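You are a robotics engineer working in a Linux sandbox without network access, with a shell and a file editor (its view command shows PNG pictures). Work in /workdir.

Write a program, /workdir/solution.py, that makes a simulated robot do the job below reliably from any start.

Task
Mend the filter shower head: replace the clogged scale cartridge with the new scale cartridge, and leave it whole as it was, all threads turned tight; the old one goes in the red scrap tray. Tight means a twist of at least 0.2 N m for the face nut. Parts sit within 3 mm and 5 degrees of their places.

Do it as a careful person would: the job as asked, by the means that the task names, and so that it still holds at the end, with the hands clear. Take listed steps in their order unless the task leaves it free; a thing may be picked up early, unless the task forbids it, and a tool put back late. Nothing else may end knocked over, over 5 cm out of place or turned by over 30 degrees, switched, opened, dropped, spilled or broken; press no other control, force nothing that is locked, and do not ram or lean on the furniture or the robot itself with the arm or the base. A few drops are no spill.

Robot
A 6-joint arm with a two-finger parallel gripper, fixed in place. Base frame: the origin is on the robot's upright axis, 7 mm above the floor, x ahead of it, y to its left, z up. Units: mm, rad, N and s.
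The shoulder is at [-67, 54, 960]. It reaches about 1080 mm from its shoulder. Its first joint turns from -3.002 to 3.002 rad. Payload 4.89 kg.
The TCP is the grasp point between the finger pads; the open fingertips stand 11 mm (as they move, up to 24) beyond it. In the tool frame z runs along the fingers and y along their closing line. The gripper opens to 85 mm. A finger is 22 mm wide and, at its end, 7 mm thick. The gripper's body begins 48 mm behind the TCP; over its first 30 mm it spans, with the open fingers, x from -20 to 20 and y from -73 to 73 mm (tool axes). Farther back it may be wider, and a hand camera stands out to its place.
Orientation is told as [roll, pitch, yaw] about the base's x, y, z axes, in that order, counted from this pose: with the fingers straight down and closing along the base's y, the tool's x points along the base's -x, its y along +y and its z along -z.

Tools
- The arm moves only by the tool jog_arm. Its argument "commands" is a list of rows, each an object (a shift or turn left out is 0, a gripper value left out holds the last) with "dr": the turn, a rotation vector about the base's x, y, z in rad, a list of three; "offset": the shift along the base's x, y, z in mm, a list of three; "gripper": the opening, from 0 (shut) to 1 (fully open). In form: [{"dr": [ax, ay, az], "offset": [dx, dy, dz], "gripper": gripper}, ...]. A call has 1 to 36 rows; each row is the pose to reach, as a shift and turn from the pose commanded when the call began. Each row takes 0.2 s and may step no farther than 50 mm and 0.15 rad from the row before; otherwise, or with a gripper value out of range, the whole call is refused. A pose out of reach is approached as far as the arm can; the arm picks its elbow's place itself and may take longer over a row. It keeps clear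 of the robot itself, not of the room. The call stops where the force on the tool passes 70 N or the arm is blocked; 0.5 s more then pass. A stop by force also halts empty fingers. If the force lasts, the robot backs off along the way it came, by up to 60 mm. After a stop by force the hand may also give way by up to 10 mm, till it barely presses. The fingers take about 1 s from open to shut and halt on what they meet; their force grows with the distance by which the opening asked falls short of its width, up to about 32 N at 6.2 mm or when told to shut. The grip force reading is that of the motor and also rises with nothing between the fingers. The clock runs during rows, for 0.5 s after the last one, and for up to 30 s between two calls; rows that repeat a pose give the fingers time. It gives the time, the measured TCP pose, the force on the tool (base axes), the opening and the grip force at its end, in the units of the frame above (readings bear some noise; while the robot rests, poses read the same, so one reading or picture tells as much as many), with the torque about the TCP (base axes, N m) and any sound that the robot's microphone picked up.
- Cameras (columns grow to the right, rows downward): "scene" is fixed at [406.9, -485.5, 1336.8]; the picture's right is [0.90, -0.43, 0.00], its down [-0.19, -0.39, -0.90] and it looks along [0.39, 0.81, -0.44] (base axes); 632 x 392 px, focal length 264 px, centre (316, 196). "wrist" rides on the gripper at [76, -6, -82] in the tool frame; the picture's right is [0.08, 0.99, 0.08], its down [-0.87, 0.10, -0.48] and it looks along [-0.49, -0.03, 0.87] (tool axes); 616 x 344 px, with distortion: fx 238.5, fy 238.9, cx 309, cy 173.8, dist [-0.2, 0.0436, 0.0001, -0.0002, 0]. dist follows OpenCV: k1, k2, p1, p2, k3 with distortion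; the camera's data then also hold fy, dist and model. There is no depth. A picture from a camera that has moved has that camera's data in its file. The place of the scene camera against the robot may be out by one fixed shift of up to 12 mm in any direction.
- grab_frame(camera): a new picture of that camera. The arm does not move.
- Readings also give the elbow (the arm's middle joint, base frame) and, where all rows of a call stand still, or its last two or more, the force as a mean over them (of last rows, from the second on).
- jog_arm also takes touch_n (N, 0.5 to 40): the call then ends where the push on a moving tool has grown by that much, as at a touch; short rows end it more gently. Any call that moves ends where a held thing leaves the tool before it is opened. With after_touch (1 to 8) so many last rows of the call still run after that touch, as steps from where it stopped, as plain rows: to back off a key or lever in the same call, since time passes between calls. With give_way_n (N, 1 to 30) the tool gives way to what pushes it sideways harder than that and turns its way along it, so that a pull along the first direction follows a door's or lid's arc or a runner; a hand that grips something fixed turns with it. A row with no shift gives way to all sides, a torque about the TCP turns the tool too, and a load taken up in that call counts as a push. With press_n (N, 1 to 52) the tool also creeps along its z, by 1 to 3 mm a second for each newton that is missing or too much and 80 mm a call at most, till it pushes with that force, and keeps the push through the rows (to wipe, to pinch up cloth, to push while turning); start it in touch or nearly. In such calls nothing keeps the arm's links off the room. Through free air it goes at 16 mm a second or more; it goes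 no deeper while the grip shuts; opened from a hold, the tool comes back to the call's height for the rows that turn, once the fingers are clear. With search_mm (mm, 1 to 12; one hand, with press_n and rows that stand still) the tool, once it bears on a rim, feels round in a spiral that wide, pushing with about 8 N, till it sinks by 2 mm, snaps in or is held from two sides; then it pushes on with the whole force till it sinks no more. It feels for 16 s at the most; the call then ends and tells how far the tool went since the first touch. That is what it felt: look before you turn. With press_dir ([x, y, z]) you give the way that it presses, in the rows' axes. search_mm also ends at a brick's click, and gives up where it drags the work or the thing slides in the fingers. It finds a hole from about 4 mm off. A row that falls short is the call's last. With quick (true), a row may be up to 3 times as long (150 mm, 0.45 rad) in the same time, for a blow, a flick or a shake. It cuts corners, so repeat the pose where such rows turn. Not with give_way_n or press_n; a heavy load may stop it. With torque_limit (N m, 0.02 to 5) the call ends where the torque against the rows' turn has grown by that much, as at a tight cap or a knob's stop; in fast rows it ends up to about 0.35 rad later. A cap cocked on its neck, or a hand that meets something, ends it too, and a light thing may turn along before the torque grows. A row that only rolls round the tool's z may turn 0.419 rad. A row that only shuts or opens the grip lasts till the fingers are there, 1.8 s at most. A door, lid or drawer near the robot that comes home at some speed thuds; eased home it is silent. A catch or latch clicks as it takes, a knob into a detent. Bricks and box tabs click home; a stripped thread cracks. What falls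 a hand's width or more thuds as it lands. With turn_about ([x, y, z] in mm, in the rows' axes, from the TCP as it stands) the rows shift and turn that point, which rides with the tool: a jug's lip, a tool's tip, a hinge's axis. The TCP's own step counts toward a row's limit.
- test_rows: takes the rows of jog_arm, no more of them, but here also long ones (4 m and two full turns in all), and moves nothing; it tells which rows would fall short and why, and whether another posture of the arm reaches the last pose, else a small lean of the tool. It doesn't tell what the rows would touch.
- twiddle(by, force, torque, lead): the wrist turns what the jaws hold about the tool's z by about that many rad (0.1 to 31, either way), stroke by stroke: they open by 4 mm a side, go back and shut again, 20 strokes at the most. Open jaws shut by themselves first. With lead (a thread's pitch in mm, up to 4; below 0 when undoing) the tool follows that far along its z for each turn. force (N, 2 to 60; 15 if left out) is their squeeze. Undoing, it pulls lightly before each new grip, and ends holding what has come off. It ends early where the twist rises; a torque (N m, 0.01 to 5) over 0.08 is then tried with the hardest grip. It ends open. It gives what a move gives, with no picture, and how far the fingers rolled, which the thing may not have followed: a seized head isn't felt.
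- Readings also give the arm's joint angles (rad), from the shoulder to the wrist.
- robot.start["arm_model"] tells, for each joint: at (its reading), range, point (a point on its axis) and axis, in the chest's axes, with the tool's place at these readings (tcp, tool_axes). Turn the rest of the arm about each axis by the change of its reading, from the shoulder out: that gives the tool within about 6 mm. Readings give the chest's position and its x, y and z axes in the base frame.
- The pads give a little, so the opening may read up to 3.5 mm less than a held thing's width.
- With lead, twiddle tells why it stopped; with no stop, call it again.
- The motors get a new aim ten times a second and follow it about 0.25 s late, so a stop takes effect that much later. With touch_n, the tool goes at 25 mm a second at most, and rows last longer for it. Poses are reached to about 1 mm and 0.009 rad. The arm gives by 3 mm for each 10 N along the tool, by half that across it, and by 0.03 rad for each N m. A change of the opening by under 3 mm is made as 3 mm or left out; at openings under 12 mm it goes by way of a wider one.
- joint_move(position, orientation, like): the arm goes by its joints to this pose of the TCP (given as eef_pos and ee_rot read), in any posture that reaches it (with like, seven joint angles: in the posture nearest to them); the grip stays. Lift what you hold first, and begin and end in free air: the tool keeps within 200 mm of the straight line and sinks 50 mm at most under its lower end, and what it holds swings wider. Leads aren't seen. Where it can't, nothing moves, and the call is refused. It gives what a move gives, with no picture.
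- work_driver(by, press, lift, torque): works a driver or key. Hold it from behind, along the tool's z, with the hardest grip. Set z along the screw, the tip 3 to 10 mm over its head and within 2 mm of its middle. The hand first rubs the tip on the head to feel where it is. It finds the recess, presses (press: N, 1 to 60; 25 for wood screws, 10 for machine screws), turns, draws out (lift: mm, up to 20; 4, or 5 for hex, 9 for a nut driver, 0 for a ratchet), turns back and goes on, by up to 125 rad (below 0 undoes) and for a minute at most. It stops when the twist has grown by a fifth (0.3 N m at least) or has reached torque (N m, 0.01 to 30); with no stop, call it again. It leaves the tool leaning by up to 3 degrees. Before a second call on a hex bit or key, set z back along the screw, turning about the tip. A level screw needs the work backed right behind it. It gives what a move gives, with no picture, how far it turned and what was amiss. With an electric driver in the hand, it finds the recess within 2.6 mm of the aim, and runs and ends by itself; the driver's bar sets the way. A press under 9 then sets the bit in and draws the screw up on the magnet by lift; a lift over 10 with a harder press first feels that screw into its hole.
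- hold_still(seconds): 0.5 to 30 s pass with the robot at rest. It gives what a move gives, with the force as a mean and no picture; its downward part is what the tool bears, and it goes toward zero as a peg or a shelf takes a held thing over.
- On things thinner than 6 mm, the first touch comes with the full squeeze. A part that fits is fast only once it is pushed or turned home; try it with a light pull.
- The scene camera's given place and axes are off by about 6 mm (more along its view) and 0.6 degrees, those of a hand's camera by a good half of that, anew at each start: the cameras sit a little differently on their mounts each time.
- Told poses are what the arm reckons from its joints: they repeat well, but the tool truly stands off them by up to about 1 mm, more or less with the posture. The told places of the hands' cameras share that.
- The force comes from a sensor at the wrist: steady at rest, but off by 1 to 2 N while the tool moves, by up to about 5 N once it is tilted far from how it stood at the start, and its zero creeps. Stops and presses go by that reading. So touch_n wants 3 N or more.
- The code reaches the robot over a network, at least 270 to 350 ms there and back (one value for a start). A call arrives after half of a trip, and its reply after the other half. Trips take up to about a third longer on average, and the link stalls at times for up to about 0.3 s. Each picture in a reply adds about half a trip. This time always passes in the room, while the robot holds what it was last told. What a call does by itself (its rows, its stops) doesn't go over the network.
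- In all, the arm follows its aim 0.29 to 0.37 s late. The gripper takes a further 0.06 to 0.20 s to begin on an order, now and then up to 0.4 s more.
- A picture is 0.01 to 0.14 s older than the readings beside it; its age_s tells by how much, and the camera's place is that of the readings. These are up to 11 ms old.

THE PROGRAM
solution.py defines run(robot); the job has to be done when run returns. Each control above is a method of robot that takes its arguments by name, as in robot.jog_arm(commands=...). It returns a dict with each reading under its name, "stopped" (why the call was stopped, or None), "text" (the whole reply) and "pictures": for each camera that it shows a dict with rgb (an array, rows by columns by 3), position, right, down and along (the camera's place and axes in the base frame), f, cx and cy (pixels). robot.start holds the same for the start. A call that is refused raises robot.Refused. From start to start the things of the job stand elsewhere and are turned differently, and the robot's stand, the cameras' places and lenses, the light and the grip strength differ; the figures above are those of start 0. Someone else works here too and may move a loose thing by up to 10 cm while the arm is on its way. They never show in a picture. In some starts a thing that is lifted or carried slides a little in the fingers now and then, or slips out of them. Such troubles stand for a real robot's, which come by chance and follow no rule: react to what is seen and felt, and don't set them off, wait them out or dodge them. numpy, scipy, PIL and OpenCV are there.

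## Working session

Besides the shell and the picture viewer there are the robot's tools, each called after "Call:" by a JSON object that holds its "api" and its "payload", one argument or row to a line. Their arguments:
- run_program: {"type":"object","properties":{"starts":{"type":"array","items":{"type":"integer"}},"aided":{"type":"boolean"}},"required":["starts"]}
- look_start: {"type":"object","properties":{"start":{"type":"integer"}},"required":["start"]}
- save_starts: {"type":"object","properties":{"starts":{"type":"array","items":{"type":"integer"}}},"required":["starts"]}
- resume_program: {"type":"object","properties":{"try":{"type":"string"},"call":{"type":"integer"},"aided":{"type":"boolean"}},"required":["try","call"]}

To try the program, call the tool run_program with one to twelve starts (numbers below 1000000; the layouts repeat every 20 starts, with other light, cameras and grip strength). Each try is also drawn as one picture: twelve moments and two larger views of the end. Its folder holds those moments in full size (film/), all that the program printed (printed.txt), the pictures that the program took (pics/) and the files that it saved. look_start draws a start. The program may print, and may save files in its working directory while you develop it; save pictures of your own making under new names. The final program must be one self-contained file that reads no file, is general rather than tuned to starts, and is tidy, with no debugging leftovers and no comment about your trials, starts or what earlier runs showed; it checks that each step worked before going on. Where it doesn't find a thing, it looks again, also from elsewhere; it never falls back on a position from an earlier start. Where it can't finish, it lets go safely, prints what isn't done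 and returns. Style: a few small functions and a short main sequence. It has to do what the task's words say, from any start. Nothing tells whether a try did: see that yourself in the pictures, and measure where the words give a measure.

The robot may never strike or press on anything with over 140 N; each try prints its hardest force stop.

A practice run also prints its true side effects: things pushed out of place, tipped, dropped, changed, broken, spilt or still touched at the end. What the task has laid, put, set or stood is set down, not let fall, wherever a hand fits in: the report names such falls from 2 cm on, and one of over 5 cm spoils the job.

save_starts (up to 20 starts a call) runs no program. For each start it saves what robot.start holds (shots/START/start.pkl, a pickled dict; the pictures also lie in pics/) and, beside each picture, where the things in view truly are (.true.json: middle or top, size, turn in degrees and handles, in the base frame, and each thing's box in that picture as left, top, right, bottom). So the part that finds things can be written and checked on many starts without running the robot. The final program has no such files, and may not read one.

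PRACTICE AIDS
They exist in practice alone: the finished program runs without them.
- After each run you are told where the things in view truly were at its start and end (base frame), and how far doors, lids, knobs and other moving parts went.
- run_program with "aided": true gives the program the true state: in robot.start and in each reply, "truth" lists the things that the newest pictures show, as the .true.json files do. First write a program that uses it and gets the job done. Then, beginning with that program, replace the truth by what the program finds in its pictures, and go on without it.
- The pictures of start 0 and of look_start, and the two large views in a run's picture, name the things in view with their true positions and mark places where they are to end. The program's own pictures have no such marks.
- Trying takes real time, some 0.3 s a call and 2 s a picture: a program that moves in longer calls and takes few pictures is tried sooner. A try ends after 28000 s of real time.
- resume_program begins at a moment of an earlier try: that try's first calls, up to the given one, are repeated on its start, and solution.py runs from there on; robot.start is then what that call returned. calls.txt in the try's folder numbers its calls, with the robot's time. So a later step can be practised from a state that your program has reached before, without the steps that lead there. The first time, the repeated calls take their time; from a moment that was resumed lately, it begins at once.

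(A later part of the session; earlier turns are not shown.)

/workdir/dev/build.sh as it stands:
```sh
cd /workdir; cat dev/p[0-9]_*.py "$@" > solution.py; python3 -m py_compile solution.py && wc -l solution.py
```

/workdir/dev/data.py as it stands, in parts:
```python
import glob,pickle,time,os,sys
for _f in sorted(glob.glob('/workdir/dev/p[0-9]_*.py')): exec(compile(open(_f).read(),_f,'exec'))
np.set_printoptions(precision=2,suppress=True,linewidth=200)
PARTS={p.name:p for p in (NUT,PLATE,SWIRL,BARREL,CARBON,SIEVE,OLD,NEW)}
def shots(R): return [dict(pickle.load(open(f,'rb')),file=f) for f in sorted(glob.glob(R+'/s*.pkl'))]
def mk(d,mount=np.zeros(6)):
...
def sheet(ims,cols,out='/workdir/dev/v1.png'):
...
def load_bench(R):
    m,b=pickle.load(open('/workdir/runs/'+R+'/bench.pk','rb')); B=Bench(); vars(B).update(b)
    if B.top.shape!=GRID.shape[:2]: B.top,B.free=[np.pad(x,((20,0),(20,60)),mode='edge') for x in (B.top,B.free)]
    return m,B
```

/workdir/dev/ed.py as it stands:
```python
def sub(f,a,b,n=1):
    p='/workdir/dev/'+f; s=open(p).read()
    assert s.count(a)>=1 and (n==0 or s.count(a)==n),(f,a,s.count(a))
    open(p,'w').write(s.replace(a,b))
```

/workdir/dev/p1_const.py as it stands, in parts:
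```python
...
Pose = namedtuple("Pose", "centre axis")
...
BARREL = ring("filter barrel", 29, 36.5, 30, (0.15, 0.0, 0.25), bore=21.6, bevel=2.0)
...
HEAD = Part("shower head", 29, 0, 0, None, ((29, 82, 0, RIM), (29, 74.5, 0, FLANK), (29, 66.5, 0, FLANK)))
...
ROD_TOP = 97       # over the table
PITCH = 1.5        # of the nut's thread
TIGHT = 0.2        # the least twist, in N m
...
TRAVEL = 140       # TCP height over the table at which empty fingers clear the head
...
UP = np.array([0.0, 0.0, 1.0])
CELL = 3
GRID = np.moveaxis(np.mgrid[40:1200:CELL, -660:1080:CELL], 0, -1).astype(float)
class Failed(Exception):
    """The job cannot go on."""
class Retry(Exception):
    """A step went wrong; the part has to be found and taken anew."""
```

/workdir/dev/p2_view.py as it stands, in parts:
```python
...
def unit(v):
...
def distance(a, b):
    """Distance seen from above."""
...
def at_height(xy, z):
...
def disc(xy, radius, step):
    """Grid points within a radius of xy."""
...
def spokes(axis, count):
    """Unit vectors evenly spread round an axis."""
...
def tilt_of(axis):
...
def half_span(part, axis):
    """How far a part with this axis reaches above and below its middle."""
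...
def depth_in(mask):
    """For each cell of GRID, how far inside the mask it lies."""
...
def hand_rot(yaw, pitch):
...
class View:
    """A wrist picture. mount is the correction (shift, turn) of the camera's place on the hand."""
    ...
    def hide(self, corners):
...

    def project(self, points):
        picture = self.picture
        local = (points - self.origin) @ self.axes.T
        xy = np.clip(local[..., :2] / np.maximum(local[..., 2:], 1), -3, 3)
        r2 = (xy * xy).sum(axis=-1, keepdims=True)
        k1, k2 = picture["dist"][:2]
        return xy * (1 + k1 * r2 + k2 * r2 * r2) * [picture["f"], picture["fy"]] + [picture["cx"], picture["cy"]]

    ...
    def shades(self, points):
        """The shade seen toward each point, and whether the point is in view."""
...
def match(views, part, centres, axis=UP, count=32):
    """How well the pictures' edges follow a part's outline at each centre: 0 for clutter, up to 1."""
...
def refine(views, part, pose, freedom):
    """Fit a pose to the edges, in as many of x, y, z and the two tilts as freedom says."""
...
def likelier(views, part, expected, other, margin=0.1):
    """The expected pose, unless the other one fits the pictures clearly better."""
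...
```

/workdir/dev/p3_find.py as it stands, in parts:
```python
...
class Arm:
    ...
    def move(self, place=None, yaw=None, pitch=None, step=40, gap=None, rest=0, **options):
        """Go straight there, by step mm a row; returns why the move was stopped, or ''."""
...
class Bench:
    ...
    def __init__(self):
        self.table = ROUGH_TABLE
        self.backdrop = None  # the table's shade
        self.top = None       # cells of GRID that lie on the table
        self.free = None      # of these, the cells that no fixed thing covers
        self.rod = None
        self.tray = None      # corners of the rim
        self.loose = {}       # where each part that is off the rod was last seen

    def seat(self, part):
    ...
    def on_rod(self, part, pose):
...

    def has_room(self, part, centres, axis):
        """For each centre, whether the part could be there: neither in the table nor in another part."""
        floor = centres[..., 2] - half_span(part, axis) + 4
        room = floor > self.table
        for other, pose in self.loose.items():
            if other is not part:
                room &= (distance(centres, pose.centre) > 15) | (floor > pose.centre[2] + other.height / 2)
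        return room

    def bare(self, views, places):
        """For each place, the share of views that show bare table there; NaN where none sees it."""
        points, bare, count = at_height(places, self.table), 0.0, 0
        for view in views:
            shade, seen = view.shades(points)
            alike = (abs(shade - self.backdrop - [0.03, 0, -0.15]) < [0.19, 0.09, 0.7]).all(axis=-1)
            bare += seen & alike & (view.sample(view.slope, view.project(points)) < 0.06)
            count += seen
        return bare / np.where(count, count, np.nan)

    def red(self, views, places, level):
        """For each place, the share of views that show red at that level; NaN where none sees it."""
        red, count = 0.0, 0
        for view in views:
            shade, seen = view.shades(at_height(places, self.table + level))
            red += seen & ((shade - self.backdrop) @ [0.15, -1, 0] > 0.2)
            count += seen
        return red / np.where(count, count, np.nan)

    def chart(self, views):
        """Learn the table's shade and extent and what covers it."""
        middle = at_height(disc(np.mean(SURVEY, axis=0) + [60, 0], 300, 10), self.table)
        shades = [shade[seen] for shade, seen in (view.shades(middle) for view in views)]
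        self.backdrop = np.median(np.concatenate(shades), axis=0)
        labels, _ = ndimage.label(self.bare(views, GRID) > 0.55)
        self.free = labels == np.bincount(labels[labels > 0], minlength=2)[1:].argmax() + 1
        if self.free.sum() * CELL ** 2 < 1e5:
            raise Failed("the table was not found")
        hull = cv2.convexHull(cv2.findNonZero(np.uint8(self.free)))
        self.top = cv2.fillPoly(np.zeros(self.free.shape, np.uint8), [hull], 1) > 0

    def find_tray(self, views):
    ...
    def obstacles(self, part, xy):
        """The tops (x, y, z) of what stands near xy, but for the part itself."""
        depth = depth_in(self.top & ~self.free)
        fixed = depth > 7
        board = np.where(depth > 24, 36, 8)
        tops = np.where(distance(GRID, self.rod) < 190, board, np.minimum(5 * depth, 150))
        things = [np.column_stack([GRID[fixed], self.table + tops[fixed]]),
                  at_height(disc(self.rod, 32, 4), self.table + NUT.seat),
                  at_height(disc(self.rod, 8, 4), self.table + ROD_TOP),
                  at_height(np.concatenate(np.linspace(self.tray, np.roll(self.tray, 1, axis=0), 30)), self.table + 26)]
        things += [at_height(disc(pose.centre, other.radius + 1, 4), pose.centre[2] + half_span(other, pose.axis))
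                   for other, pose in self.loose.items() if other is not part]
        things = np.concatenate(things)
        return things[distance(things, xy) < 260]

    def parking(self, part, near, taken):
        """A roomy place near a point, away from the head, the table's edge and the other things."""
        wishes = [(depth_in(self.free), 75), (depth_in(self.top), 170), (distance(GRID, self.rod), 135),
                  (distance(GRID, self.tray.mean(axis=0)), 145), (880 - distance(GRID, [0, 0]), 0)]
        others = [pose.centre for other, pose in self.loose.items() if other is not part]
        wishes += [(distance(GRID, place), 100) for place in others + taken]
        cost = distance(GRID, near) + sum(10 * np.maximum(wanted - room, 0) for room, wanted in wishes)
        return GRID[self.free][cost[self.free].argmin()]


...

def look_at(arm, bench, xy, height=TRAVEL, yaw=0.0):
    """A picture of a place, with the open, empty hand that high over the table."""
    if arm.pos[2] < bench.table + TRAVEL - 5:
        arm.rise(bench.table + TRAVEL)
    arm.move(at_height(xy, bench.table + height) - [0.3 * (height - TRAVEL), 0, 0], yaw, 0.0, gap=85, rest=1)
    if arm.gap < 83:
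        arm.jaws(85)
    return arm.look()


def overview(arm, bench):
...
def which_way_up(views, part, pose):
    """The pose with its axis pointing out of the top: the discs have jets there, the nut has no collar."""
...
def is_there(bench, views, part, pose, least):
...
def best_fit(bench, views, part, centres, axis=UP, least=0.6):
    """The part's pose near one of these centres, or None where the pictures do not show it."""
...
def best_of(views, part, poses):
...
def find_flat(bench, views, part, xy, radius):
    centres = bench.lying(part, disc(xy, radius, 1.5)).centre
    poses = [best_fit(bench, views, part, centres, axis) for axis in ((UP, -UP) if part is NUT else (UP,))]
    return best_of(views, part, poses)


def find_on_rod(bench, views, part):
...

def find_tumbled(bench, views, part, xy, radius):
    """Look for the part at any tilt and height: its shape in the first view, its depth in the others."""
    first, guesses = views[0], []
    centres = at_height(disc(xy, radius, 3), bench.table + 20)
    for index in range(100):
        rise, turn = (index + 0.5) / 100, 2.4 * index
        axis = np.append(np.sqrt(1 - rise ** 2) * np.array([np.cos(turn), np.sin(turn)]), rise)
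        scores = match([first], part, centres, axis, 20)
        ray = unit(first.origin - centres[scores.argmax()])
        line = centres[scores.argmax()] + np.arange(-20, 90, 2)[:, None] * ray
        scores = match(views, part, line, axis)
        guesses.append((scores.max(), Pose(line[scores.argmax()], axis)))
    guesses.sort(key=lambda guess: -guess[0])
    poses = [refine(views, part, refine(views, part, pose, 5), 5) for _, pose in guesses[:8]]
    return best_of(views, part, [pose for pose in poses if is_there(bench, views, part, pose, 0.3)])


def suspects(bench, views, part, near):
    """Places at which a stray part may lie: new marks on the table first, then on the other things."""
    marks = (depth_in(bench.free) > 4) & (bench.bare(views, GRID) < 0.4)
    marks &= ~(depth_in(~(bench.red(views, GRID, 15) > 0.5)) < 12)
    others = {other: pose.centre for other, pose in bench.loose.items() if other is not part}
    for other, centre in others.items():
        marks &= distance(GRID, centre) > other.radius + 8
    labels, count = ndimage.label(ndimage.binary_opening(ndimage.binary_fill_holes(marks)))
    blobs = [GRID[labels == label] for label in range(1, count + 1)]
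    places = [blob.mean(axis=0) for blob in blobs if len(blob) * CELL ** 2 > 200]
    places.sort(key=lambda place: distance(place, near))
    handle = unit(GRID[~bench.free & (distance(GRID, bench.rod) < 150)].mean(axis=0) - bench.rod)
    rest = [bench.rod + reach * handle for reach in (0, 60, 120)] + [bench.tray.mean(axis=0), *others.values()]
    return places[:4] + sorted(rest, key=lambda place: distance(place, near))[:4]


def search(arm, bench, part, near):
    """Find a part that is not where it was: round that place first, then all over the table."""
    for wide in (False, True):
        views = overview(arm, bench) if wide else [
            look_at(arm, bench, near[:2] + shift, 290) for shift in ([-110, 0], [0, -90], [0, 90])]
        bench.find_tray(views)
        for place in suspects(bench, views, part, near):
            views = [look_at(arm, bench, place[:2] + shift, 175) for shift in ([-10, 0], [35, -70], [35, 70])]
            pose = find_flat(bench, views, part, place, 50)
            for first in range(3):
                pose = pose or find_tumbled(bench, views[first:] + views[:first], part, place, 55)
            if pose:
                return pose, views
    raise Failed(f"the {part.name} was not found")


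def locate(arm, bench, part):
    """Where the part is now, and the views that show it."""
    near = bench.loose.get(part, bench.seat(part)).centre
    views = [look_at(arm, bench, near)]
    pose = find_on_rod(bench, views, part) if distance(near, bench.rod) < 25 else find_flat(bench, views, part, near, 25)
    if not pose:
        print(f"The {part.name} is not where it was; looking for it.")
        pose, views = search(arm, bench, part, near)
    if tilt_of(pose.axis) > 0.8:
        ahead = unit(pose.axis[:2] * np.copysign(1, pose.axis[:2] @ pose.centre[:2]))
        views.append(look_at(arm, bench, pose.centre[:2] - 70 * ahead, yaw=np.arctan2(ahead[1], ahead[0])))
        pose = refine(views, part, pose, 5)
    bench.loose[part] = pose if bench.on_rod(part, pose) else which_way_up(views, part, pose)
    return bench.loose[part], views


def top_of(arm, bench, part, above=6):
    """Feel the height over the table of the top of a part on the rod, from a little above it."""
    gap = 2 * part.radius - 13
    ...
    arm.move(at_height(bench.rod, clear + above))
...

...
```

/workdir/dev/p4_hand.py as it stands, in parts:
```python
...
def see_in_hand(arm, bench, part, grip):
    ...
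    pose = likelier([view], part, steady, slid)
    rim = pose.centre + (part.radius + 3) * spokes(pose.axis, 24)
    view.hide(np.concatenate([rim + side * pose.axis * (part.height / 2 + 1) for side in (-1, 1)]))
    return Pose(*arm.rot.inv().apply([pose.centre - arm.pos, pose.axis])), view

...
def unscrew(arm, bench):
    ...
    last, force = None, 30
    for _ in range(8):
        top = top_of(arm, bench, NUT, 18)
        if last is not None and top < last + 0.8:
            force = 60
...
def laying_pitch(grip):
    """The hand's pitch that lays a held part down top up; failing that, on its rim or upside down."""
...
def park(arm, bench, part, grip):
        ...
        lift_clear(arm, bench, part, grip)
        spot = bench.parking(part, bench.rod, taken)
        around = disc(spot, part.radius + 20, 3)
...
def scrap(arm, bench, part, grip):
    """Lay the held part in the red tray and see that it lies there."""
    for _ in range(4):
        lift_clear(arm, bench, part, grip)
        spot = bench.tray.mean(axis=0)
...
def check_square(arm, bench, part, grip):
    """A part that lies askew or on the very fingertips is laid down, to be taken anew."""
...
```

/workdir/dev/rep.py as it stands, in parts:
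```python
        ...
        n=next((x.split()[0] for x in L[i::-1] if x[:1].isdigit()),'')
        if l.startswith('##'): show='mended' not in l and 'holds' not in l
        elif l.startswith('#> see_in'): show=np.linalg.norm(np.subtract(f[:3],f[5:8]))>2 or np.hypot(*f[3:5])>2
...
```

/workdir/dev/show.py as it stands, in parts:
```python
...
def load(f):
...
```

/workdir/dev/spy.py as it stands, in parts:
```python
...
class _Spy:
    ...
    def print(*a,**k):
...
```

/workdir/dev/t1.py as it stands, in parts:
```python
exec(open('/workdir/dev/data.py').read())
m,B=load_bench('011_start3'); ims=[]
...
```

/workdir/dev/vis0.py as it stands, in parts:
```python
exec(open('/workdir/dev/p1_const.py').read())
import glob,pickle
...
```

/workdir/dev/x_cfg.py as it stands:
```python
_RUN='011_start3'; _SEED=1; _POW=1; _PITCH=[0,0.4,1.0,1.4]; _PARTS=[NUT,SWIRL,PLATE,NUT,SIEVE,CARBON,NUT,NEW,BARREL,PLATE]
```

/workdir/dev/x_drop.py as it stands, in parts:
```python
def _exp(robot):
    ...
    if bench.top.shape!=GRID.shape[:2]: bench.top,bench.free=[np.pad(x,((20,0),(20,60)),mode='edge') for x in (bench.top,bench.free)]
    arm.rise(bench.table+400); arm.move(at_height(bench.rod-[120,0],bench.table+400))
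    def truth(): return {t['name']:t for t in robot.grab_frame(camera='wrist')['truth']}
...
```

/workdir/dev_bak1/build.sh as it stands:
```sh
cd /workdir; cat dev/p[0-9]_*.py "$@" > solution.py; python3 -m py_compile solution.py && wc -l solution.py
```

View /workdir/dev/v1.png

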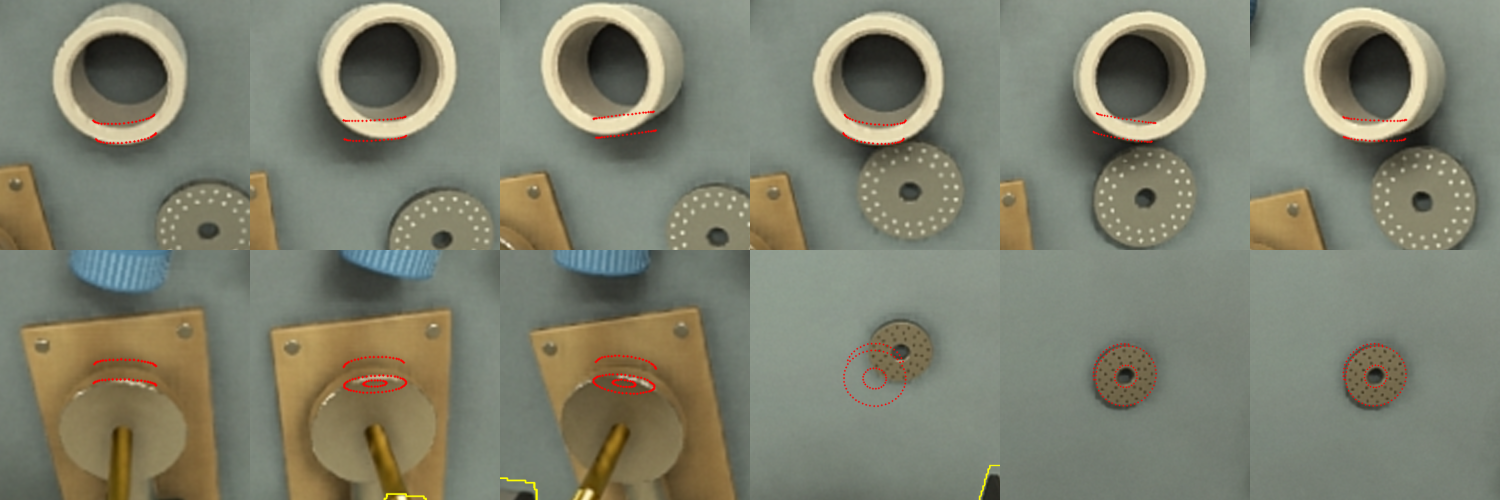

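```bash
cd /workdir && python3 - <<'E'
exec(open('/workdir/dev/ed.py').read())
def cut(f,a,b,new):
    p='/workdir/dev/'+f; s=open(p).read(); i=s.index(a); j=s.index(b,i); open(p,'w').write(s[:i]+new+s[j:])
open('dev/ed.py','a').write('''
def cut(f,a,b,new):
    p='/workdir/dev/'+f; s=open(p).read(); i=s.index(a); j=s.index(b,i); open(p,'w').write(s[:i]+new+s[j:])
''')
cut('p3_find.py','    def has_room','    def bare','''    def has_room(self, part, centres, axis):
        """For each centre, whether the part could be there: not in the table, the head or another part."""
        things = [(pose.centre, other.radius if tilt_of(pose.axis) < 0.8 else other.height / 2, half_span(other, pose.axis))
                  for other, pose in self.loose.items() if other is not part]
        room = centres[..., 2] - half_span(part, axis) > self.table - 4
        for middle, radius, rise in things + [(at_height(self.rod, self.table), HEAD.radius, BARREL.seat)]:
            room &= (distance(centres, middle) > radius + 1) | (centres[..., 2] > middle[2] + rise)
        return room

''')
cut('p3_find.py','def look_at','    if arm.pos[2]','''def look_at(arm, bench, xy, height=TRAVEL, yaw=0.0, back=0):
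    """A picture of a place, with the open, empty hand that high over the table and that far back."""
''')
sub('p3_find.py','''    arm.move(at_height(xy, bench.table + height) - [0.3 * (height - TRAVEL), 0, 0], yaw, 0.0, gap=85, rest=1)''','''    behind = hand_rot(yaw, 0).apply([back + 0.3 * (height - TRAVEL), 0, 0])
    arm.move(at_height(xy, bench.table + height) - behind, yaw, 0.0, gap=85, rest=1)''')
cut('p3_find.py','def find_tumbled','def suspects','''def find_tumbled(bench, views, part, xy, radius):
    """Look for the part at any tilt and height: its shape in one view, its depth in the others."""
    guesses, centres = [], at_height(disc(xy, radius, 3), bench.table + 20)
    for index in range(300):
        rise, turn, view = (index + 0.5) / 150 - 1, 2.4 * index, views[index % len(views)]
        axis = np.append(np.sqrt(1 - rise ** 2) * np.array([np.cos(turn), np.sin(turn)]), rise)
        centre = centres[match([view], part, centres, axis, 20).argmax()]
        line = centre + np.arange(-20, 90, 2)[:, None] * unit(view.origin - centre)
        scores = match(views, part, line, axis) * bench.has_room(part, line, axis)
        guesses.append((scores.max(), Pose(line[scores.argmax()], axis)))
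    guesses.sort(key=lambda guess: -guess[0])
    poses = [refine(views, part, refine(views, part, pose, 5), 5) for _, pose in guesses[:14]]
    return best_of(views, part, [pose for pose in poses if is_there(bench, views, part, pose, 0.4)
                                 and min(match([view], part, *pose) for view in views) > 0.15])


''')
cut('p3_find.py','    for wide in (False','def locate','''    finds = []
    for wide in (False, True):
        views = overview(arm, bench) if wide else [
            look_at(arm, bench, near[:2] + shift, 290) for shift in ([-110, 0], [0, -90], [0, 90])]
        bench.find_tray(views)
        for place in suspects(bench, views, part, near):
            views = [look_at(arm, bench, place, 175, yaw, 30) for yaw in (-1.3, 0.0, 1.3)]
            pose = find_flat(bench, views, part, place, 50) or find_tumbled(bench, views, part, place, 55)
            if pose and match(views, part, *pose) > 0.55:
                return pose, views
            finds += [(pose, views)] if pose else []
    if not finds:
        raise Failed(f"the {part.name} was not found")
    return max(finds, key=lambda find: match(find[1], part, *find[0]))


''')
sub('p3_find.py','''        ahead = unit(pose.axis[:2] * np.copysign(1, pose.axis[:2] @ pose.centre[:2]))
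        views.append(look_at(arm, bench, pose.centre[:2] - 70 * ahead, yaw=np.arctan2(ahead[1], ahead[0])))
''','''        ahead = pose.axis * np.copysign(1, pose.axis[:2] @ pose.centre[:2])
        views.append(look_at(arm, bench, pose.centre, yaw=np.arctan2(ahead[1], ahead[0]), back=70))
''')
E
echo "_RUN='011_start3'; _SEED=2; _POW=1.5; _PITCH=[0,0.4,1.0,1.4]; _PARTS=[NUT,SWIRL,NUT,PLATE,NUT,SWIRL,NUT,PLATE,SIEVE,NUT,BARREL]" > dev/x_cfg.py; sh dev/build.sh dev/spy.py dev/x_drop.py dev/x_cfg.py
```

```text
1082 solution.py
```

Call:
{"api": "resume_program", "payload": {
  "try": "011_start3",
  "call": 160,
  "aided": true
}}

```text
start 3: the program ran to its end; ended at 2736 s after 913 calls; force stops 0; side effects: sh swirl on the floor; picture: runs/015_start3/film.png
truly, at the start (base frame, mm): new scale cartridge middle [463.0, 473.0, 745.0], turned -45.0 degrees; filter barrel middle [623.0, 479.0, 785.0], turned 12.0 degrees; swirl disc middle [623.0, 479.0, 807.0], turned 12.0 degrees; spray plate middle [623.0, 479.0, 815.0], turned 12.0 degrees; face nut middle [623.0, 479.0, 827.0], turned 117.0 degrees; red scrap tray top [715.0, 209.0, 740.0], turned -156.0 degrees; scrap tray middle [715.0, 209.0, 749.0], turned -156.0 degrees
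truly, at the end (base frame, mm): 
DROP face nut at [  9. -18.] pitch 0.0 -> None
The face nut is not where it was; looking for it.
The face nut did not lie square in the fingers.
The face nut is not where it was; looking for it.
The face nut has moved.
The face nut is not where it was; looking for it.
The face nut has moved.
The face nut is not where it was; looking for it.
The fingers met something beside the face nut.
The face nut is not where it was; looking for it.
The face nut has moved.
The face nut is not where it was; looking for it.
The face nut has moved.
The face nut is not where it was; looking for it.
FAILED the face nut is out of reach
DROP swirl disc at [-30. -98.] pitch 0.4 -> (array([ -23., -102.,    3.]), 0)
DROP spray plate at [-13.  64.] pitch -0.8 -> (array([54., 82.,  7.]), 173)
The spray plate is not where it was; looking for it.
The spray plate did not lie square in the fingers.
The spray plate did not lie square in the fingers.
The spray plate has moved.
The spray plate is not where it was; looking for it.
The spray plate did not lie square in the fingers.
The spray plate is not where it was; looking for it.
The spray plate did not lie square in the fingers.
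The spray plate is not where it was; looking for it.
The fingers met something beside the spray plate.
The fingers met something beside the spray plate.
The fingers met something beside the spray plate.
FAILED the spray plate could not be moved
DROP swirl disc at [ -4. -13.] pitch 1.4 -> (array([-1156., -3699.,  -711.]), 90)
The swirl disc is not where it was; looking for it.
FAILED the swirl disc was not found
DROP steel sieve at [-18.  30.] pitch 0.0 -> (array([-210.,  306.,    3.]), 180)
The steel sieve is not where it was; looking for it.
The filter barrel is not where it was; looking for it.
DROP filter barrel at [ 2. 60.] pitch 0.4 -> None
The filter barrel is not where it was; looking for it.
FAILED the filter barrel was not found
```

```bash
cd /workdir; cat > dev/lg.sh <<'E'
# usage: lg.sh run from-pattern to-pattern grep-pattern
awk "/$2/{f=1} /$3/{if(f){print; exit}} f" /workdir/runs/$1/log.txt | grep -E "$4" | sed -E 's/:[a-z_]+ / /; s/ F \[.*Tz [-0-9.]+//; s/<_exp//; s/stopped in row [0-9]+: //; s/jog [0-9.]+ //; s/ +/ /g' | cut -c1-140
E
sh dev/lg.sh 015_start3 'DROP face' 'FAILED' '^#>|locate.*PIC|take_from.*PIC|feel|see_in.*PIC|met|moved' | uniq -f 3 | head -50
```

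```text
22 look_at<locate PIC
#> locate face nut [670.5 400.2 744. ] [ 0. 0. -1.] m=0.82
#> choose_grip face nut [-0.52 1. 46. ]
38 take_from_table PIC
40 feel<take_from_table [684.1, 392.8, 759.4] [0.007, 1.0, -0.517] g 46.4 0.0 
43 see_in_hand<take_from_table PIC ([670.0, 401.0, 765.0], 180)
#> see_in_hand face nut [ 5.6 -0.1 -22.7] [45.8 -1.5] was [ 4.8 -0. -21.3]
46 see_in_hand<lower<park PIC ([683.0, 360.0, 863.0], 90)
#> see_in_hand face nut [ 4.3 0.2 -20.7] [48.5 -3.2] was [ 5.6 -0.1 -22.7]
48 see_in_hand<lower<park PIC ([686.0, 360.0, 795.0], 91)
#> see_in_hand face nut [ 4.1 0.2 -20.7] [48.5 -2.4] was [ 4.3 0.2 -20.7]
50 feel<lower<park [670.6, 359.3, 767.5] [-0.004, -0.562, 0.005] g 30.0 69.5 TOUCH 
54 look_at<locate PIC ([686.0, 359.0, 752.0], 90)
#> locate face nut [779.7 224.8 750.6] [-0.92 -0.29 -0.25] m=0.50
#> choose_grip face nut [ 0.31 0. 46. ]
78 take_from_table PIC ([686.0, 359.0, 752.0], 90)
## The face nut has moved.
81 look_at<locate PIC ([686.0, 359.0, 752.0], 90)
#> locate face nut [775.4 236.7 749.7] [-0.87 -0.41 -0.26] m=0.53
#> choose_grip face nut [ 0.44 0. 46. ]
99 take_from_table PIC ([686.0, 359.0, 752.0], 90)
## The face nut has moved.
102 look_at<locate PIC ([686.0, 359.0, 752.0], 90)
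#> locate face nut [775.3 222. 752.9] [0.89 0.31 0.33] m=0.51
#> choose_grip face nut [ 0.34 0.57 46. ]
120 take_from_table PIC ([686.0, 359.0, 752.0], 90)
122 feel<take_from_table [783.3, 225.1, 779.9] [-0.007, 0.573, 0.335] g 46.0 0.2 TOUCH 
## The fingers met something beside the face nut.
125 look_at<locate PIC ([686.0, 359.0, 752.0], 90)
#> locate face nut [772.2 227.5 750.3] [-0.79 -0.35 -0.5 ] m=0.60
#> choose_grip face nut [ 0.42 0. 46. ]
167 take_from_table PIC ([686.0, 359.0, 752.0], 90)
## The face nut has moved.
170 look_at<locate PIC ([686.0, 359.0, 752.0], 90)
#> locate face nut [778.8 224.6 755. ] [-0.86 -0.39 -0.32] m=0.50
#> choose_grip face nut [ 0.43 0. 38. ]
188 take_from_table PIC ([686.0, 359.0, 752.0], 90)
## The face nut has moved.
191 look_at<locate PIC ([686.0, 359.0, 752.0], 90)
#> locate face nut [860.2 790.5 768.7] [-0.61 0.73 0.32] m=0.87
```

```bash
cd /workdir && sh dev/lg.sh 015_start3 'DROP spray' 'FAILED' '^#>|take_from.*PIC|feel|see_in.*PIC|met|moved|close_on' | head -64
```

```text
#> locate spray plate [505.6 565.2 773. ] [-0.07 -0.16 0.98] m=0.68
#> choose_grip spray plate [-1.57 0.3 74. ]
300 take_from_table PIC ([677.0, 562.0, 744.0], 173)
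302 feel<take_from_table [505.3, 559.4, 784.4] [0.0, 0.304, -1.571] g 74.4 0.1 
303 jaws<close_on<take_from_table [505.2, 559.5, 784.8] [0.003, 0.295, -1.569] g 56.9 50.1 
305 see_in_hand<take_from_table PIC ([677.0, 562.0, 744.0], 173)
#> see_in_hand spray plate [ 0.4 0.4 -18. ] [-17.5 -1. ] was [ -0.1 0. -17.1]
308 see_in_hand<lower<park PIC ([677.0, 562.0, 744.0], 173)
#> see_in_hand spray plate [ -0.1 0. -17.1] [-17.6 -0.1] was [ 0.4 0.4 -18. ]
310 see_in_hand<lower<park PIC ([677.0, 562.0, 744.0], 173)
#> see_in_hand spray plate [ 0. 0.4 -17.2] [-18. 0.] was [ -0.1 0. -17.1]
312 feel<lower<park [629.0, 615.4, 784.4] [-0.004, 0.318, -0.002] g 56.4 49.8 TOUCH 
313 feel<lower<park [628.6, 614.9, 784.4] [-0.004, 0.316, -0.002] g 56.4 49.4 TOUCH 
#> locate spray plate [634.5 609.3 740.5] [0. 0. 1.] m=0.63
#> choose_grip spray plate [ 0. 0. 74.]
321 take_from_table PIC ([677.0, 562.0, 744.0], 173)
323 feel<take_from_table [634.6, 609.6, 756.7] [0.0, 0.0, 0.0] g 74.4 0.0 
324 jaws<close_on<take_from_table [634.7, 609.6, 757.6] [0.002, 0.0, 0.0] g 56.4 43.1 
326 see_in_hand<take_from_table PIC ([677.0, 562.0, 744.0], 173)
#> see_in_hand spray plate [ 12.9 -1.3 -13.2] [-0.9 -0.2] was [ -0. -0. -17.1]
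329 see_in_hand<lower<park PIC ([677.0, 562.0, 744.0], 173)
#> see_in_hand spray plate [ 12.6 -1.7 -13.2] [-1.1 -0.3] was [ 12.9 -1.3 -13.2]
332 see_in_hand<lower<park PIC ([677.0, 562.0, 744.0], 173)
#> see_in_hand spray plate [ 12.2 -1.5 -12.7] [-0.9 -0.6] was [ 12.9 -1.3 -13.2]
335 see_in_hand<lower<park PIC ([677.0, 562.0, 744.0], 173)
#> see_in_hand spray plate [ 12.8 -1.7 -13. ] [-0.9 -0.2] was [ 12.9 -1.3 -13.2]
338 see_in_hand<lower<park PIC ([677.0, 562.0, 744.0], 173)
#> see_in_hand spray plate [ 12.6 -1.9 -13.4] [-1.2 -0.4] was [ 12.9 -1.3 -13.2]
341 see_in_hand<lower<park PIC ([677.0, 562.0, 744.0], 173)
#> see_in_hand spray plate [ 12.4 -1.9 -12.7] [-0.9 -0.5] was [ 12.9 -1.3 -13.2]
344 see_in_hand<lower<park PIC ([677.0, 562.0, 744.0], 173)
#> see_in_hand spray plate [ 12.6 -1.6 -13.3] [-1.2 -0. ] was [ 12.9 -1.3 -13.2]
347 see_in_hand<lower<park PIC ([677.0, 562.0, 744.0], 173)
#> see_in_hand spray plate [ 12.6 -1.8 -13.4] [-1.1 -0.4] was [ 12.9 -1.3 -13.2]
349 see_in_hand<lower<park PIC ([677.0, 562.0, 744.0], 173)
#> see_in_hand spray plate [ 12.1 -1.7 -12.4] [-0.8 -0.6] was [ 12.6 -1.8 -13.4]
351 feel<lower<park [445.5, 752.1, 757.9] [0.001, 0.016, 0.0] g 56.4 44.2 TOUCH 
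352 feel<lower<park [445.6, 752.2, 757.9] [0.001, 0.016, 0.0] g 56.4 43.7 TOUCH 
#> locate spray plate [447.5 752.1 740.5] [0. 0. 1.] m=0.65
#> choose_grip spray plate [ 0. 0. 74.]
360 take_from_table PIC ([677.0, 562.0, 744.0], 173)
## The spray plate has moved.
#> locate spray plate [433.3 751.8 764.9] [ 0.23 0.31 -0.92] m=0.64
#> choose_grip spray plate [ 0.92 -0. 74. ]
379 take_from_table PIC ([677.0, 562.0, 744.0], 173)
381 feel<take_from_table [432.9, 752.2, 781.7] [-0.002, 0.0, 0.922] g 74.0 0.0 
382 jaws<close_on<take_from_table [433.0, 752.2, 781.9] [0.0, 0.0, 0.922] g 57.1 48.4 
384 see_in_hand<take_from_table PIC ([677.0, 562.0, 744.0], 173)
#> see_in_hand spray plate [ -5.7 -0.5 -24.8] [32.8 15.3] was [ -0.3 -0. -17.1]
387 see_in_hand<lower<park PIC ([677.0, 562.0, 744.0], 173)
#> see_in_hand spray plate [ -5.7 -0. -24.2] [33.8 15.3] was [ -5.7 -0.5 -24.8]
389 see_in_hand<lower<park PIC ([677.0, 562.0, 744.0], 173)
#> see_in_hand spray plate [ -5.8 -0.3 -24.5] [33.8 15.8] was [ -5.7 -0. -24.2]
391 feel<lower<park [593.5, 640.4, 840.7] [0.059, 0.438, 0.211] g 56.9 48.2 {'out of reach, approached as far as the arm can': 'row 8 (row 8
392 feel<lower<park [600.4, 633.4, 824.0] [0.054, 0.461, 0.173] g 56.9 47.9 {'out of reach, approached as far as the arm can': 'row 8 (row 8
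#> locate spray plate [560.9 627.6 768.2] [ 0.01 0. -1. ] m=0.66
#> choose_grip spray plate [-0.52 1. 74. ]
417 take_from_table PIC ([677.0, 562.0, 744.0], 173)
419 feel<take_from_table [573.6, 620.0, 776.8] [-0.007, 1.0, -0.532] g 74.0 0.0 
420 jaws<close_on<take_from_table [573.7, 619.9, 777.3] [0.014, 1.004, -0.515] g 56.9 48.1 
422 see_in_hand<take_from_table PIC ([677.0, 562.0, 744.0], 173)
#> see_in_hand spray plate [ 1.1 0.4 -19.4] [46.4 0.3] was [ -0.3 0. -17.6]
425 see_in_hand<lower<park PIC ([677.0, 562.0, 744.0], 173)
#> see_in_hand spray plate [ -0.5 0.3 -16.2] [48.8 -0.6] was [ 1.1 0.4 -19.4]
```

```bash
cd /workdir && python3 - <<'E'
exec(open('/workdir/dev/ed.py').read())
sub('p2_view.py','''    def project(self''','''    def hide_part(self, part, pose):
        rim = pose.centre + (part.radius + 3) * spokes(pose.axis, 24)
        self.hide(np.concatenate([rim + side * pose.axis * (part.height / 2 + 1) for side in (-1, 1)]))

    def project(self''')
cut('p4_hand.py','    rim = pose.centre + (part.radius + 3)','    return Pose(*arm.rot','    view.hide_part(part, pose)\n')
sub('p3_find.py','''        self.top = None  ''','''        self.before = None    # the first overview
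        self.top = None  ''')
sub('p3_find.py','''    views = overview(arm, bench)
    bench.chart(views)
''','''    bench.before = overview(arm, bench)
    views = list(bench.before)
    bench.chart(views)
''')
cut('p3_find.py','        room = centres[..., 2] - half_span','        return room','''        floor = centres[..., 2] - half_span(part, axis) + 4
        room = floor > self.table
        for middle, radius, rise in things + [(at_height(self.rod, self.table), HEAD.radius - 8, BARREL.seat)]:
            room &= (distance(centres, middle) > radius) | (floor > middle[2] + rise)
''')
sub('p3_find.py','''            red += seen & ((shade - self.backdrop) @ [0.15, -1, 0] > 0.2)''','''            red += seen & self.is_red(shade)''')
sub('p3_find.py','''    def red(self''','''    def is_red(self, shade):
        return (shade - self.backdrop) @ [0.15, -1, 0] > 0.2

    def red(self''')
sub('p3_find.py','''    def chart(self''','''    def novelty(self, views, points):
        """For each point, how surely a new overview shows a thing there that the first did not: 0 to 1."""
        total, count = 0.0, 0.5
        for old, new in zip(self.before, views):
            (was, seen_then), (now, seen) = old.shades(points), new.shades(points)
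            unlike = np.minimum(*(np.linalg.norm((now - other) / [0.1, 0.06, 0.4], axis=-1) for other in (was, self.backdrop)))
            total += (seen_then & seen & ~self.is_red(now)) * np.clip(unlike - 0.5, 0, 1)
            count += seen_then & seen
        return total / count

    def without_others(self, views, part):
        """The views, with all loose parts but this one blanked out."""
        for view in views:
            for other, pose in self.loose.items():
                if other is not part:
                    view.hide_part(other, pose)
        return views

    def chart(self''')
cut('p3_find.py','def suspects','def top_of','''def suspects(bench, views, near):
    """Places at which a stray part may lie: where something new shows, where it was last, and the head."""
    marks = np.max([ndimage.gaussian_filter(bench.novelty(views, at_height(GRID, bench.table + level)), 2)
                    for level in (8, 22)], axis=0) * bench.top
    places = []
    while len(places) < 5 and marks.max() > 0.25:
        places.append(GRID.reshape(-1, 2)[marks.argmax()])
        marks[distance(GRID, places[-1]) < 45] = 0
    for place in bench.rod, near[:2]:
        if all(distance(place, other) > 25 for other in places):
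            places.append(place)
    return places


def search(arm, bench, part, near):
    """Look all over the table for a part, wherever and however it lies."""
    wide, finds = bench.without_others(overview(arm, bench), part), []
    for view in wide:
        view.hide_part(HEAD._replace(height=ROD_TOP), Pose(at_height(bench.rod, bench.table + ROD_TOP / 2), UP))
    bench.find_tray(wide)
    for place in suspects(bench, wide, near):
        views = bench.without_others([look_at(arm, bench, place, 175, yaw, 30) for yaw in (-1.3, 0.0, 1.3)], part)
        pose = best_of(views, part, [find_flat(bench, views, part, place, 50), find_on_rod(bench, views, part)])
        if not pose or match(views, part, *pose) < 0.78:
            tumbled = find_tumbled(bench, views, part, place, 55)
            pose = likelier(views, part, pose, tumbled, 0.05) if pose and tumbled else pose or tumbled
        if pose:
            body = pose.centre + 0.7 * part.radius * spokes(pose.axis, 16)
            finds.append((match(views, part, *pose) + 0.6 * bench.novelty(wide, body).mean(), pose, views))
            if finds[-1][0] > 0.85:
                break
    if not finds:
        raise Retry(f"The {part.name} is nowhere to be seen.")
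    return max(finds, key=lambda find: find[0])[1:]


def locate(arm, bench, part, undisturbed):
    """Where the part is now, and the views that show it."""
    near, pose = bench.loose.get(part, bench.seat(part)).centre, None
    if undisturbed:
        views = [look_at(arm, bench, near)]
        pose = find_flat(bench, views, part, near, 25) if part in bench.loose else find_on_rod(bench, views, part)
    if not pose:
        print(f"Looking for the {part.name}.")
        pose, views = search(arm, bench, part, near)
    if tilt_of(pose.axis) > 0.8:
        ahead = pose.axis * np.copysign(1, pose.axis[:2] @ pose.centre[:2])
        views.append(look_at(arm, bench, pose.centre, yaw=np.arctan2(ahead[1], ahead[0]), back=70))
        pose = refine(views, part, pose, 5)
    bench.loose[part] = pose if bench.on_rod(part, pose) else which_way_up(views, part, pose)
    return bench.loose[part], views


''')
sub('p4_hand.py','''    for _ in range(8):
        try:
            pose, views = locate(arm, bench, part)''','''    for attempt in range(10):
        try:
            pose, views = locate(arm, bench, part, undisturbed=attempt == 0)''')
sub('data.py','    return m,B\n',"    B.before=[mk(d,m) for d in shots('/workdir/runs/'+R)[:6]]\n    return m,B\n")
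sub('x_drop.py','    arm.rise(bench.table+400);',"""    import glob
    bench.before=[View(d['pic'],np.array(d['state']['eef_pos']),Rotation.from_euler('xyz',d['state']['ee_rot']),85,arm.mount) for d in [_pk.load(open(f,'rb')) for f in sorted(glob.glob('/workdir/runs/'+_RUN+'/s*.pkl'))[:6]]]
    arm.rise(bench.table+400);""")
E
cat > dev/t_nov.py <<'E'
exec(open('/workdir/dev/data.py').read())
m,B=load_bench(sys.argv[2]); D=[d for d in shots('/workdir/runs/'+sys.argv[1]) if d['tag'].startswith('overview<search')]
ims=[]
for i in range(0,len(D),6):
    ds=D[i:i+6]; T={t['name']:t for d in ds for t in d['truth'] if t['name'] in PARTS}; P=PARTS[ds[0]['tag'].split(':')[1].replace('_',' ')]
    B.loose={PARTS[k]:Pose(np.array(t['centre']),UP) for k,t in T.items()}
    V=B.without_others([mk(d,m) for d in ds],P)
    for v in V: v.hide_part(HEAD._replace(height=ROD_TOP), Pose(at_height(B.rod, B.table + ROD_TOP / 2), UP))
    marks=np.max([ndimage.gaussian_filter(B.novelty(V, at_height(GRID, B.table + level)), 2) for level in (8, 22)], axis=0) * B.top
    print(P.name,T.get(P.name,{}).get('centre'),[(p,round(marks[tuple(np.int32((p-GRID[0,0])/CELL))],2)) for p in suspects(B,V,B.rod)])
    ims.append(np.uint8(marks*255)[::-1,::-1].copy())
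sheet(ims[:6],3)
E
python3 dev/t_nov.py 015_start3 011_start3 | sed 's/array//g; s/np.float64//g'
```

```text
swirl disc [-683.0, -3686.0, 0.0] [(([676., 606.]), (0.62)), (([685., 468.]), (0.48)), (([706., 351.]), (0.28)), (([622.75, 479.83]), (0.0))]
steel sieve [413.0, 786.0, 740.0] [(([412., 786.]), (0.67)), (([676., 606.]), (0.63)), (([685., 468.]), (0.48)), (([622.75, 479.83]), (0.0))]
filter barrel None [(([580., 336.]), (0.92)), (([715., 213.]), (0.9)), (([490., 375.]), (0.86)), (([676., 570.]), (0.86)), (([859., 870.]), (0.86)), (([622.75, 479.83]), (0.0))]
```

View /workdir/dev/v1.png

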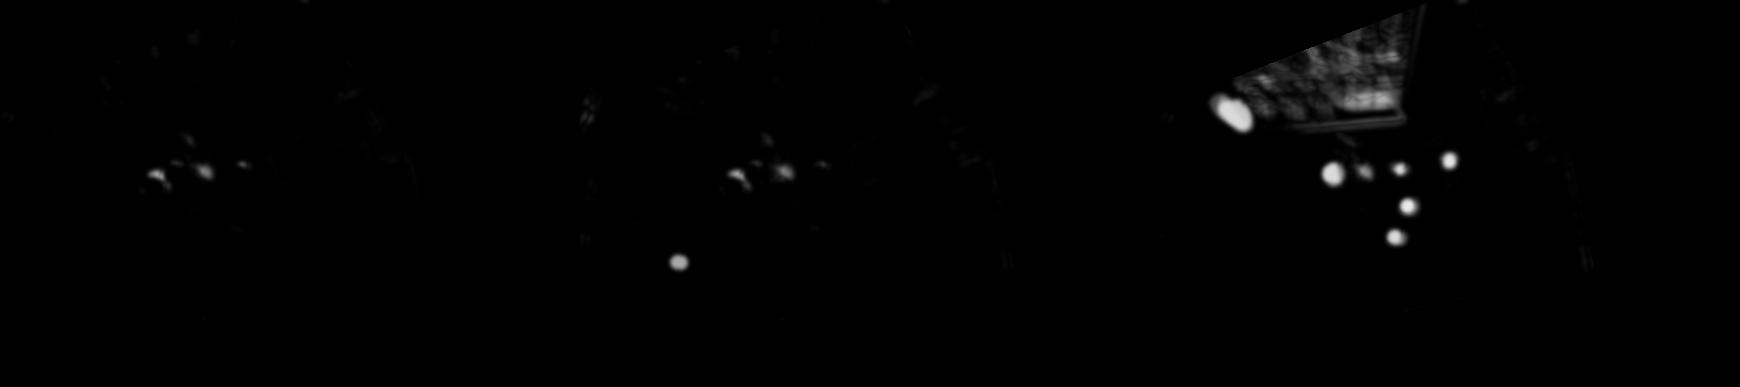

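```bash
cd /workdir && python3 - <<'E'
import re,numpy as np
for l in open('runs/015_start3/log.txt'):
    m=re.search(r' F (\[.*?\])',l)
    if m and int(l.split()[0])>700:
        p=eval(re.search(r'\[.*?\]',l).group(0))
        if np.linalg.norm(eval(m.group(1)))>4 or 'stopped' in l or 'reach' in l or p[0]>740: print(l[:150].strip())
exec(open('/workdir/dev/ed.py').read())
sub('p3_find.py','    for view in wide:\n','    for view in wide + bench.before:\n')
sub('p3_find.py','''    behind = hand_rot(yaw, 0).apply([back + 0.3 * (height - TRAVEL), 0, 0])
    arm.move(at_height(xy, bench.table + height) - behind, yaw, 0.0, gap=85, rest=1)''','''    place = at_height(xy, bench.table + height) - hand_rot(yaw, 0).apply([back + 0.3 * (height - TRAVEL), 0, 0])
    arm.move(place if height > 280 else at_height(bench.vantage(place), place[2]), yaw, 0.0, gap=85, rest=1)''')
cut('p3_find.py','    def parking','        others = ','''    def vantage(self, xy):
        """xy, or else the nearest place that is in reach and away from the tall things on the table."""
        low = self.free | ~self.top | (distance(GRID, self.rod) < BOARD)
        places = GRID[(depth_in(low) > 85) & (distance(GRID, [0, 0]) < 970)]
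        nearest = places[distance(places, xy).argmin()]
        return xy if distance(nearest, xy) < CELL else nearest

    def parking(self, part, pitch, taken):
        """A roomy place near the head, away from the table's edge and in reach with the hand so pitched."""
        wishes = [(depth_in(self.free), 75), (depth_in(self.top), 170), (distance(GRID, self.rod), 135),
                  (distance(GRID, self.tray.mean(axis=0)), 145), (880 - distance(GRID, [-280 * max(pitch, 0), 0]), 0)]
''')
sub('p3_find.py','cost = distance(GRID, near) + sum','cost = distance(GRID, self.rod) + sum')
sub('p3_find.py','distance(GRID, self.rod) < 190, board','distance(GRID, self.rod) < BOARD, board')
sub('p1_const.py','PITCH = 1.5','BOARD = 190        # how far from the rod the board under the head may reach\nPITCH = 1.5')
sub('p4_hand.py','bench.parking(part, bench.rod, taken)','bench.parking(part, laying_pitch(grip), taken)')
sub('p4_hand.py','''see that it lies there."""
''','''see that it lies there."""
    check_square(arm, bench, part, grip)
''')
sub('p3_find.py','best_fit(bench, views, part, centres, axis) for axis','best_fit(bench, views, part, centres, axis, 0.65) for axis')
E
```

```text
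704 overview<search<locate:steel_sieve jog 2088.8 [750.9, -99.4, 1146.1] [0.0, 0.002, -0.002] F [0.4, 0.7, -0.1] Tz 0.0 g 85.2 0.1
706 overview<search<locate:steel_sieve jog 2091.9 [749.9, 180.2, 1146.1] [-0.002, 0.0, -0.002] F [0.8, -0.8, 0.2] Tz 0.01 g 85.2 0.0
755 feel<lower<park:steel_sieve jog 2219.6 [580.3, 335.6, 760.6] [-0.002, 0.012, 0.002] F [0.6, 0.2, 0.3] Tz 0.01 g 42.0 62.5 stopped in row 7: TOUCH
793 rise<_exp:filter_barrel jog 2311.0 [629.1, 539.1, 1028.6] [0.002, 0.396, 0.002] F [0.4, -0.9, -0.2] Tz -0.07 g 85.2 0.1  {'out of reach, approache
816 look_at<search<locate:filter_barrel jog 2378.2 [777.2, 270.6, 911.4] [-0.002, 0.003, -1.299] F [0.4, 0.0, -0.4] Tz 0.0 g 85.2 0.0
818 look_at<search<locate:filter_barrel jog 2381.9 [747.8, 231.9, 911.7] [0.0, -0.002, -0.002] F [0.6, 0.4, -0.6] Tz 0.0 g 85.2 0.2
820 look_at<search<locate:filter_barrel jog 2385.9 [776.8, 192.1, 911.7] [-0.002, 0.0, 1.302] F [0.3, 0.1, 0.3] Tz 0.0 g 85.2 0.2
822 look_at<search<locate:filter_barrel jog 2402.1 [899.2, 337.9, 911.1] [0.002, -0.003, -0.751] F [0.5, -1.0, 0.2] Tz 0.01 g 85.2 0.0  {'out of reach
824 look_at<search<locate:filter_barrel jog 2404.6 [900.7, 336.1, 910.7] [0.004, -0.005, -0.253] F [0.4, -0.9, -0.2] Tz 0.01 g 85.2 0.1  {'out of reac
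826 look_at<search<locate:filter_barrel jog 2406.8 [905.2, 327.0, 910.8] [0.005, -0.008, 0.075] F [0.5, -0.2, 0.1] Tz 0.01 g 85.2 0.1  {'out of reach,
859 overview<search<locate:filter_barrel jog 2532.3 [750.0, -99.7, 1146.7] [0.0, 0.005, 0.004] F [0.1, -0.1, -0.6] Tz 0.0 g 85.2 0.0
861 overview<search<locate:filter_barrel jog 2536.1 [750.5, 179.5, 1146.5] [0.0, -0.004, -0.005] F [1.0, 0.0, -0.8] Tz 0.0 g 85.2 0.1
877 look_at<search<locate:filter_barrel jog 2594.5 [785.9, 225.4, 911.2] [-0.002, 0.001, -1.306] F [0.6, -0.5, 0.0] Tz 0.01 g 85.2 0.2
879 look_at<search<locate:filter_barrel jog 2598.4 [756.3, 187.7, 911.9] [0.003, 0.0, -0.003] F [0.1, -0.1, -0.5] Tz 0.01 g 85.2 0.2
881 look_at<search<locate:filter_barrel jog 2602.3 [785.7, 147.0, 911.6] [0.002, 0.0, 1.304] F [-0.2, -0.5, -0.2] Tz 0.0 g 85.2 0.1
883 look_at<search<locate:filter_barrel jog 2618.6 [731.2, 605.6, 911.9] [0.003, 0.002, -0.107] F [0.3, 0.5, -0.2] Tz 0.0 g 85.2 0.1  {'out of reach,
885 look_at<search<locate:filter_barrel jog 2621.1 [728.5, 610.0, 910.6] [0.005, 0.0, -0.107] F [-0.2, 0.0, 0.5] Tz 0.0 g 85.2 0.0  {'out of reach, ap
887 look_at<search<locate:filter_barrel jog 2622.8 [727.4, 612.8, 911.0] [0.01, -0.007, -0.089] F [0.6, -0.4, -0.4] Tz 0.0 g 85.2 0.0  {'out of reach,
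```

```bash
cd /workdir && sed -i 's/(distance(GRID, \[0, 0\]) < 970)/(distance(GRID, [0, 0]) < 950)/' dev/p3_find.py && echo "_RUN='011_start3'; _SEED=2; _POW=1.5; _PITCH=[0,0.4,1.0,1.4]; _PARTS=[NUT,SWIRL,NUT,PLATE,NUT,PLATE,SWIRL,SIEVE,BARREL]" > dev/x_cfg.py; sh dev/build.sh dev/spy.py dev/x_drop.py dev/x_cfg.py
```

```text
1123 solution.py
```

Call:
{"api": "resume_program", "payload": {
  "try": "011_start3",
  "call": 160,
  "aided": true
}}

```text
start 3: the program ran to its end; ended at 1636 s after 642 calls; force stops 0; side effects: none; picture: runs/016_start3/film.png
truly, at the start (base frame, mm): new scale cartridge middle [463.0, 473.0, 745.0], turned -45.0 degrees; filter barrel middle [623.0, 479.0, 785.0], turned 12.0 degrees; swirl disc middle [623.0, 479.0, 807.0], turned 12.0 degrees; spray plate middle [623.0, 479.0, 815.0], turned 12.0 degrees; face nut middle [623.0, 479.0, 827.0], turned 117.0 degrees; red scrap tray top [715.0, 209.0, 740.0], turned -156.0 degrees; scrap tray middle [715.0, 209.0, 749.0], turned -156.0 degrees
truly, at the end (base frame, mm): new scale cartridge middle [463.0, 473.0, 745.0], turned -45.0 degrees; steel sieve middle [532.0, 663.0, 740.0], turned 95.0 degrees; carbon block middle [487.0, 375.0, 741.0], turned 12.0 degrees; filter barrel middle [506.0, 564.0, 755.0], turned 23.0 degrees; swirl disc middle [592.0, 348.0, 740.0], turned -6.0 degrees; spray plate middle [622.0, 614.0, 740.0], turned 158.0 degrees; face nut middle [692.0, 363.0, 744.0], turned -154.0 degrees; clogged scale cartridge middle [717.0, 209.0, 749.0], turned 12.0 degrees; red scrap tray top [716.0, 209.0, 740.0], turned -156.0 degrees; leaflet middle [922.0, 567.0, 869.0], turned -86.0 degrees; scrap tray middle [716.0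, 209.0, 749.0], turned -156.0 degrees; shower hose pack middle [556.0, 993.0, 766.0], turned -106.0 degrees
DROP face nut at [  9. -18.] pitch 0.0 -> (array([ -45., -101.,   11.]), 161)
Looking for the face nut.
The face nut did not lie square in the fingers.
Looking for the face nut.
The face nut did not lie square in the fingers.
Looking for the face nut.
The face nut did not lie square in the fingers.
Looking for the face nut.
DROP swirl disc at [ -30. -104.] pitch 0.4 -> (array([ -40., -109.,    3.]), 0)
DROP face nut at [ 30. -57.] pitch -0.8 -> (array([-11., -95.,   7.]), 0)
Looking for the face nut.
DROP spray plate at [-3. 13.] pitch 1.4 -> (array([-36.,  85.,   3.]), 0)
DROP face nut at [ 11. -19.] pitch 0.0 -> (array([  33., -116.,    7.]), 0)
Looking for the face nut.
DROP spray plate at [-0. 59.] pitch 0.4 -> (array([-71., 139.,   3.]), 0)
Looking for the spray plate.
DROP swirl disc at [-11. -40.] pitch -0.6 -> None
Looking for the swirl disc.
The swirl disc did not lie square in the fingers.
Looking for the swirl disc.
The swirl disc did not lie square in the fingers.
Looking for the swirl disc.
DROP steel sieve at [-33.  54.] pitch 0.0 -> (array([-33.,  64.,   3.]), 0)
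DROP filter barrel at [-111.   81.] pitch -0.8 -> (array([-80.,  82.,  18.]), 0)
Looking for the filter barrel.
```

```bash
cd /workdir && sed -i "s/'holds' not in l/'withstands 0.30' not in l/" dev/rep.py && sh dev/build.sh dev/spy.py
```

```text
1089 solution.py
```

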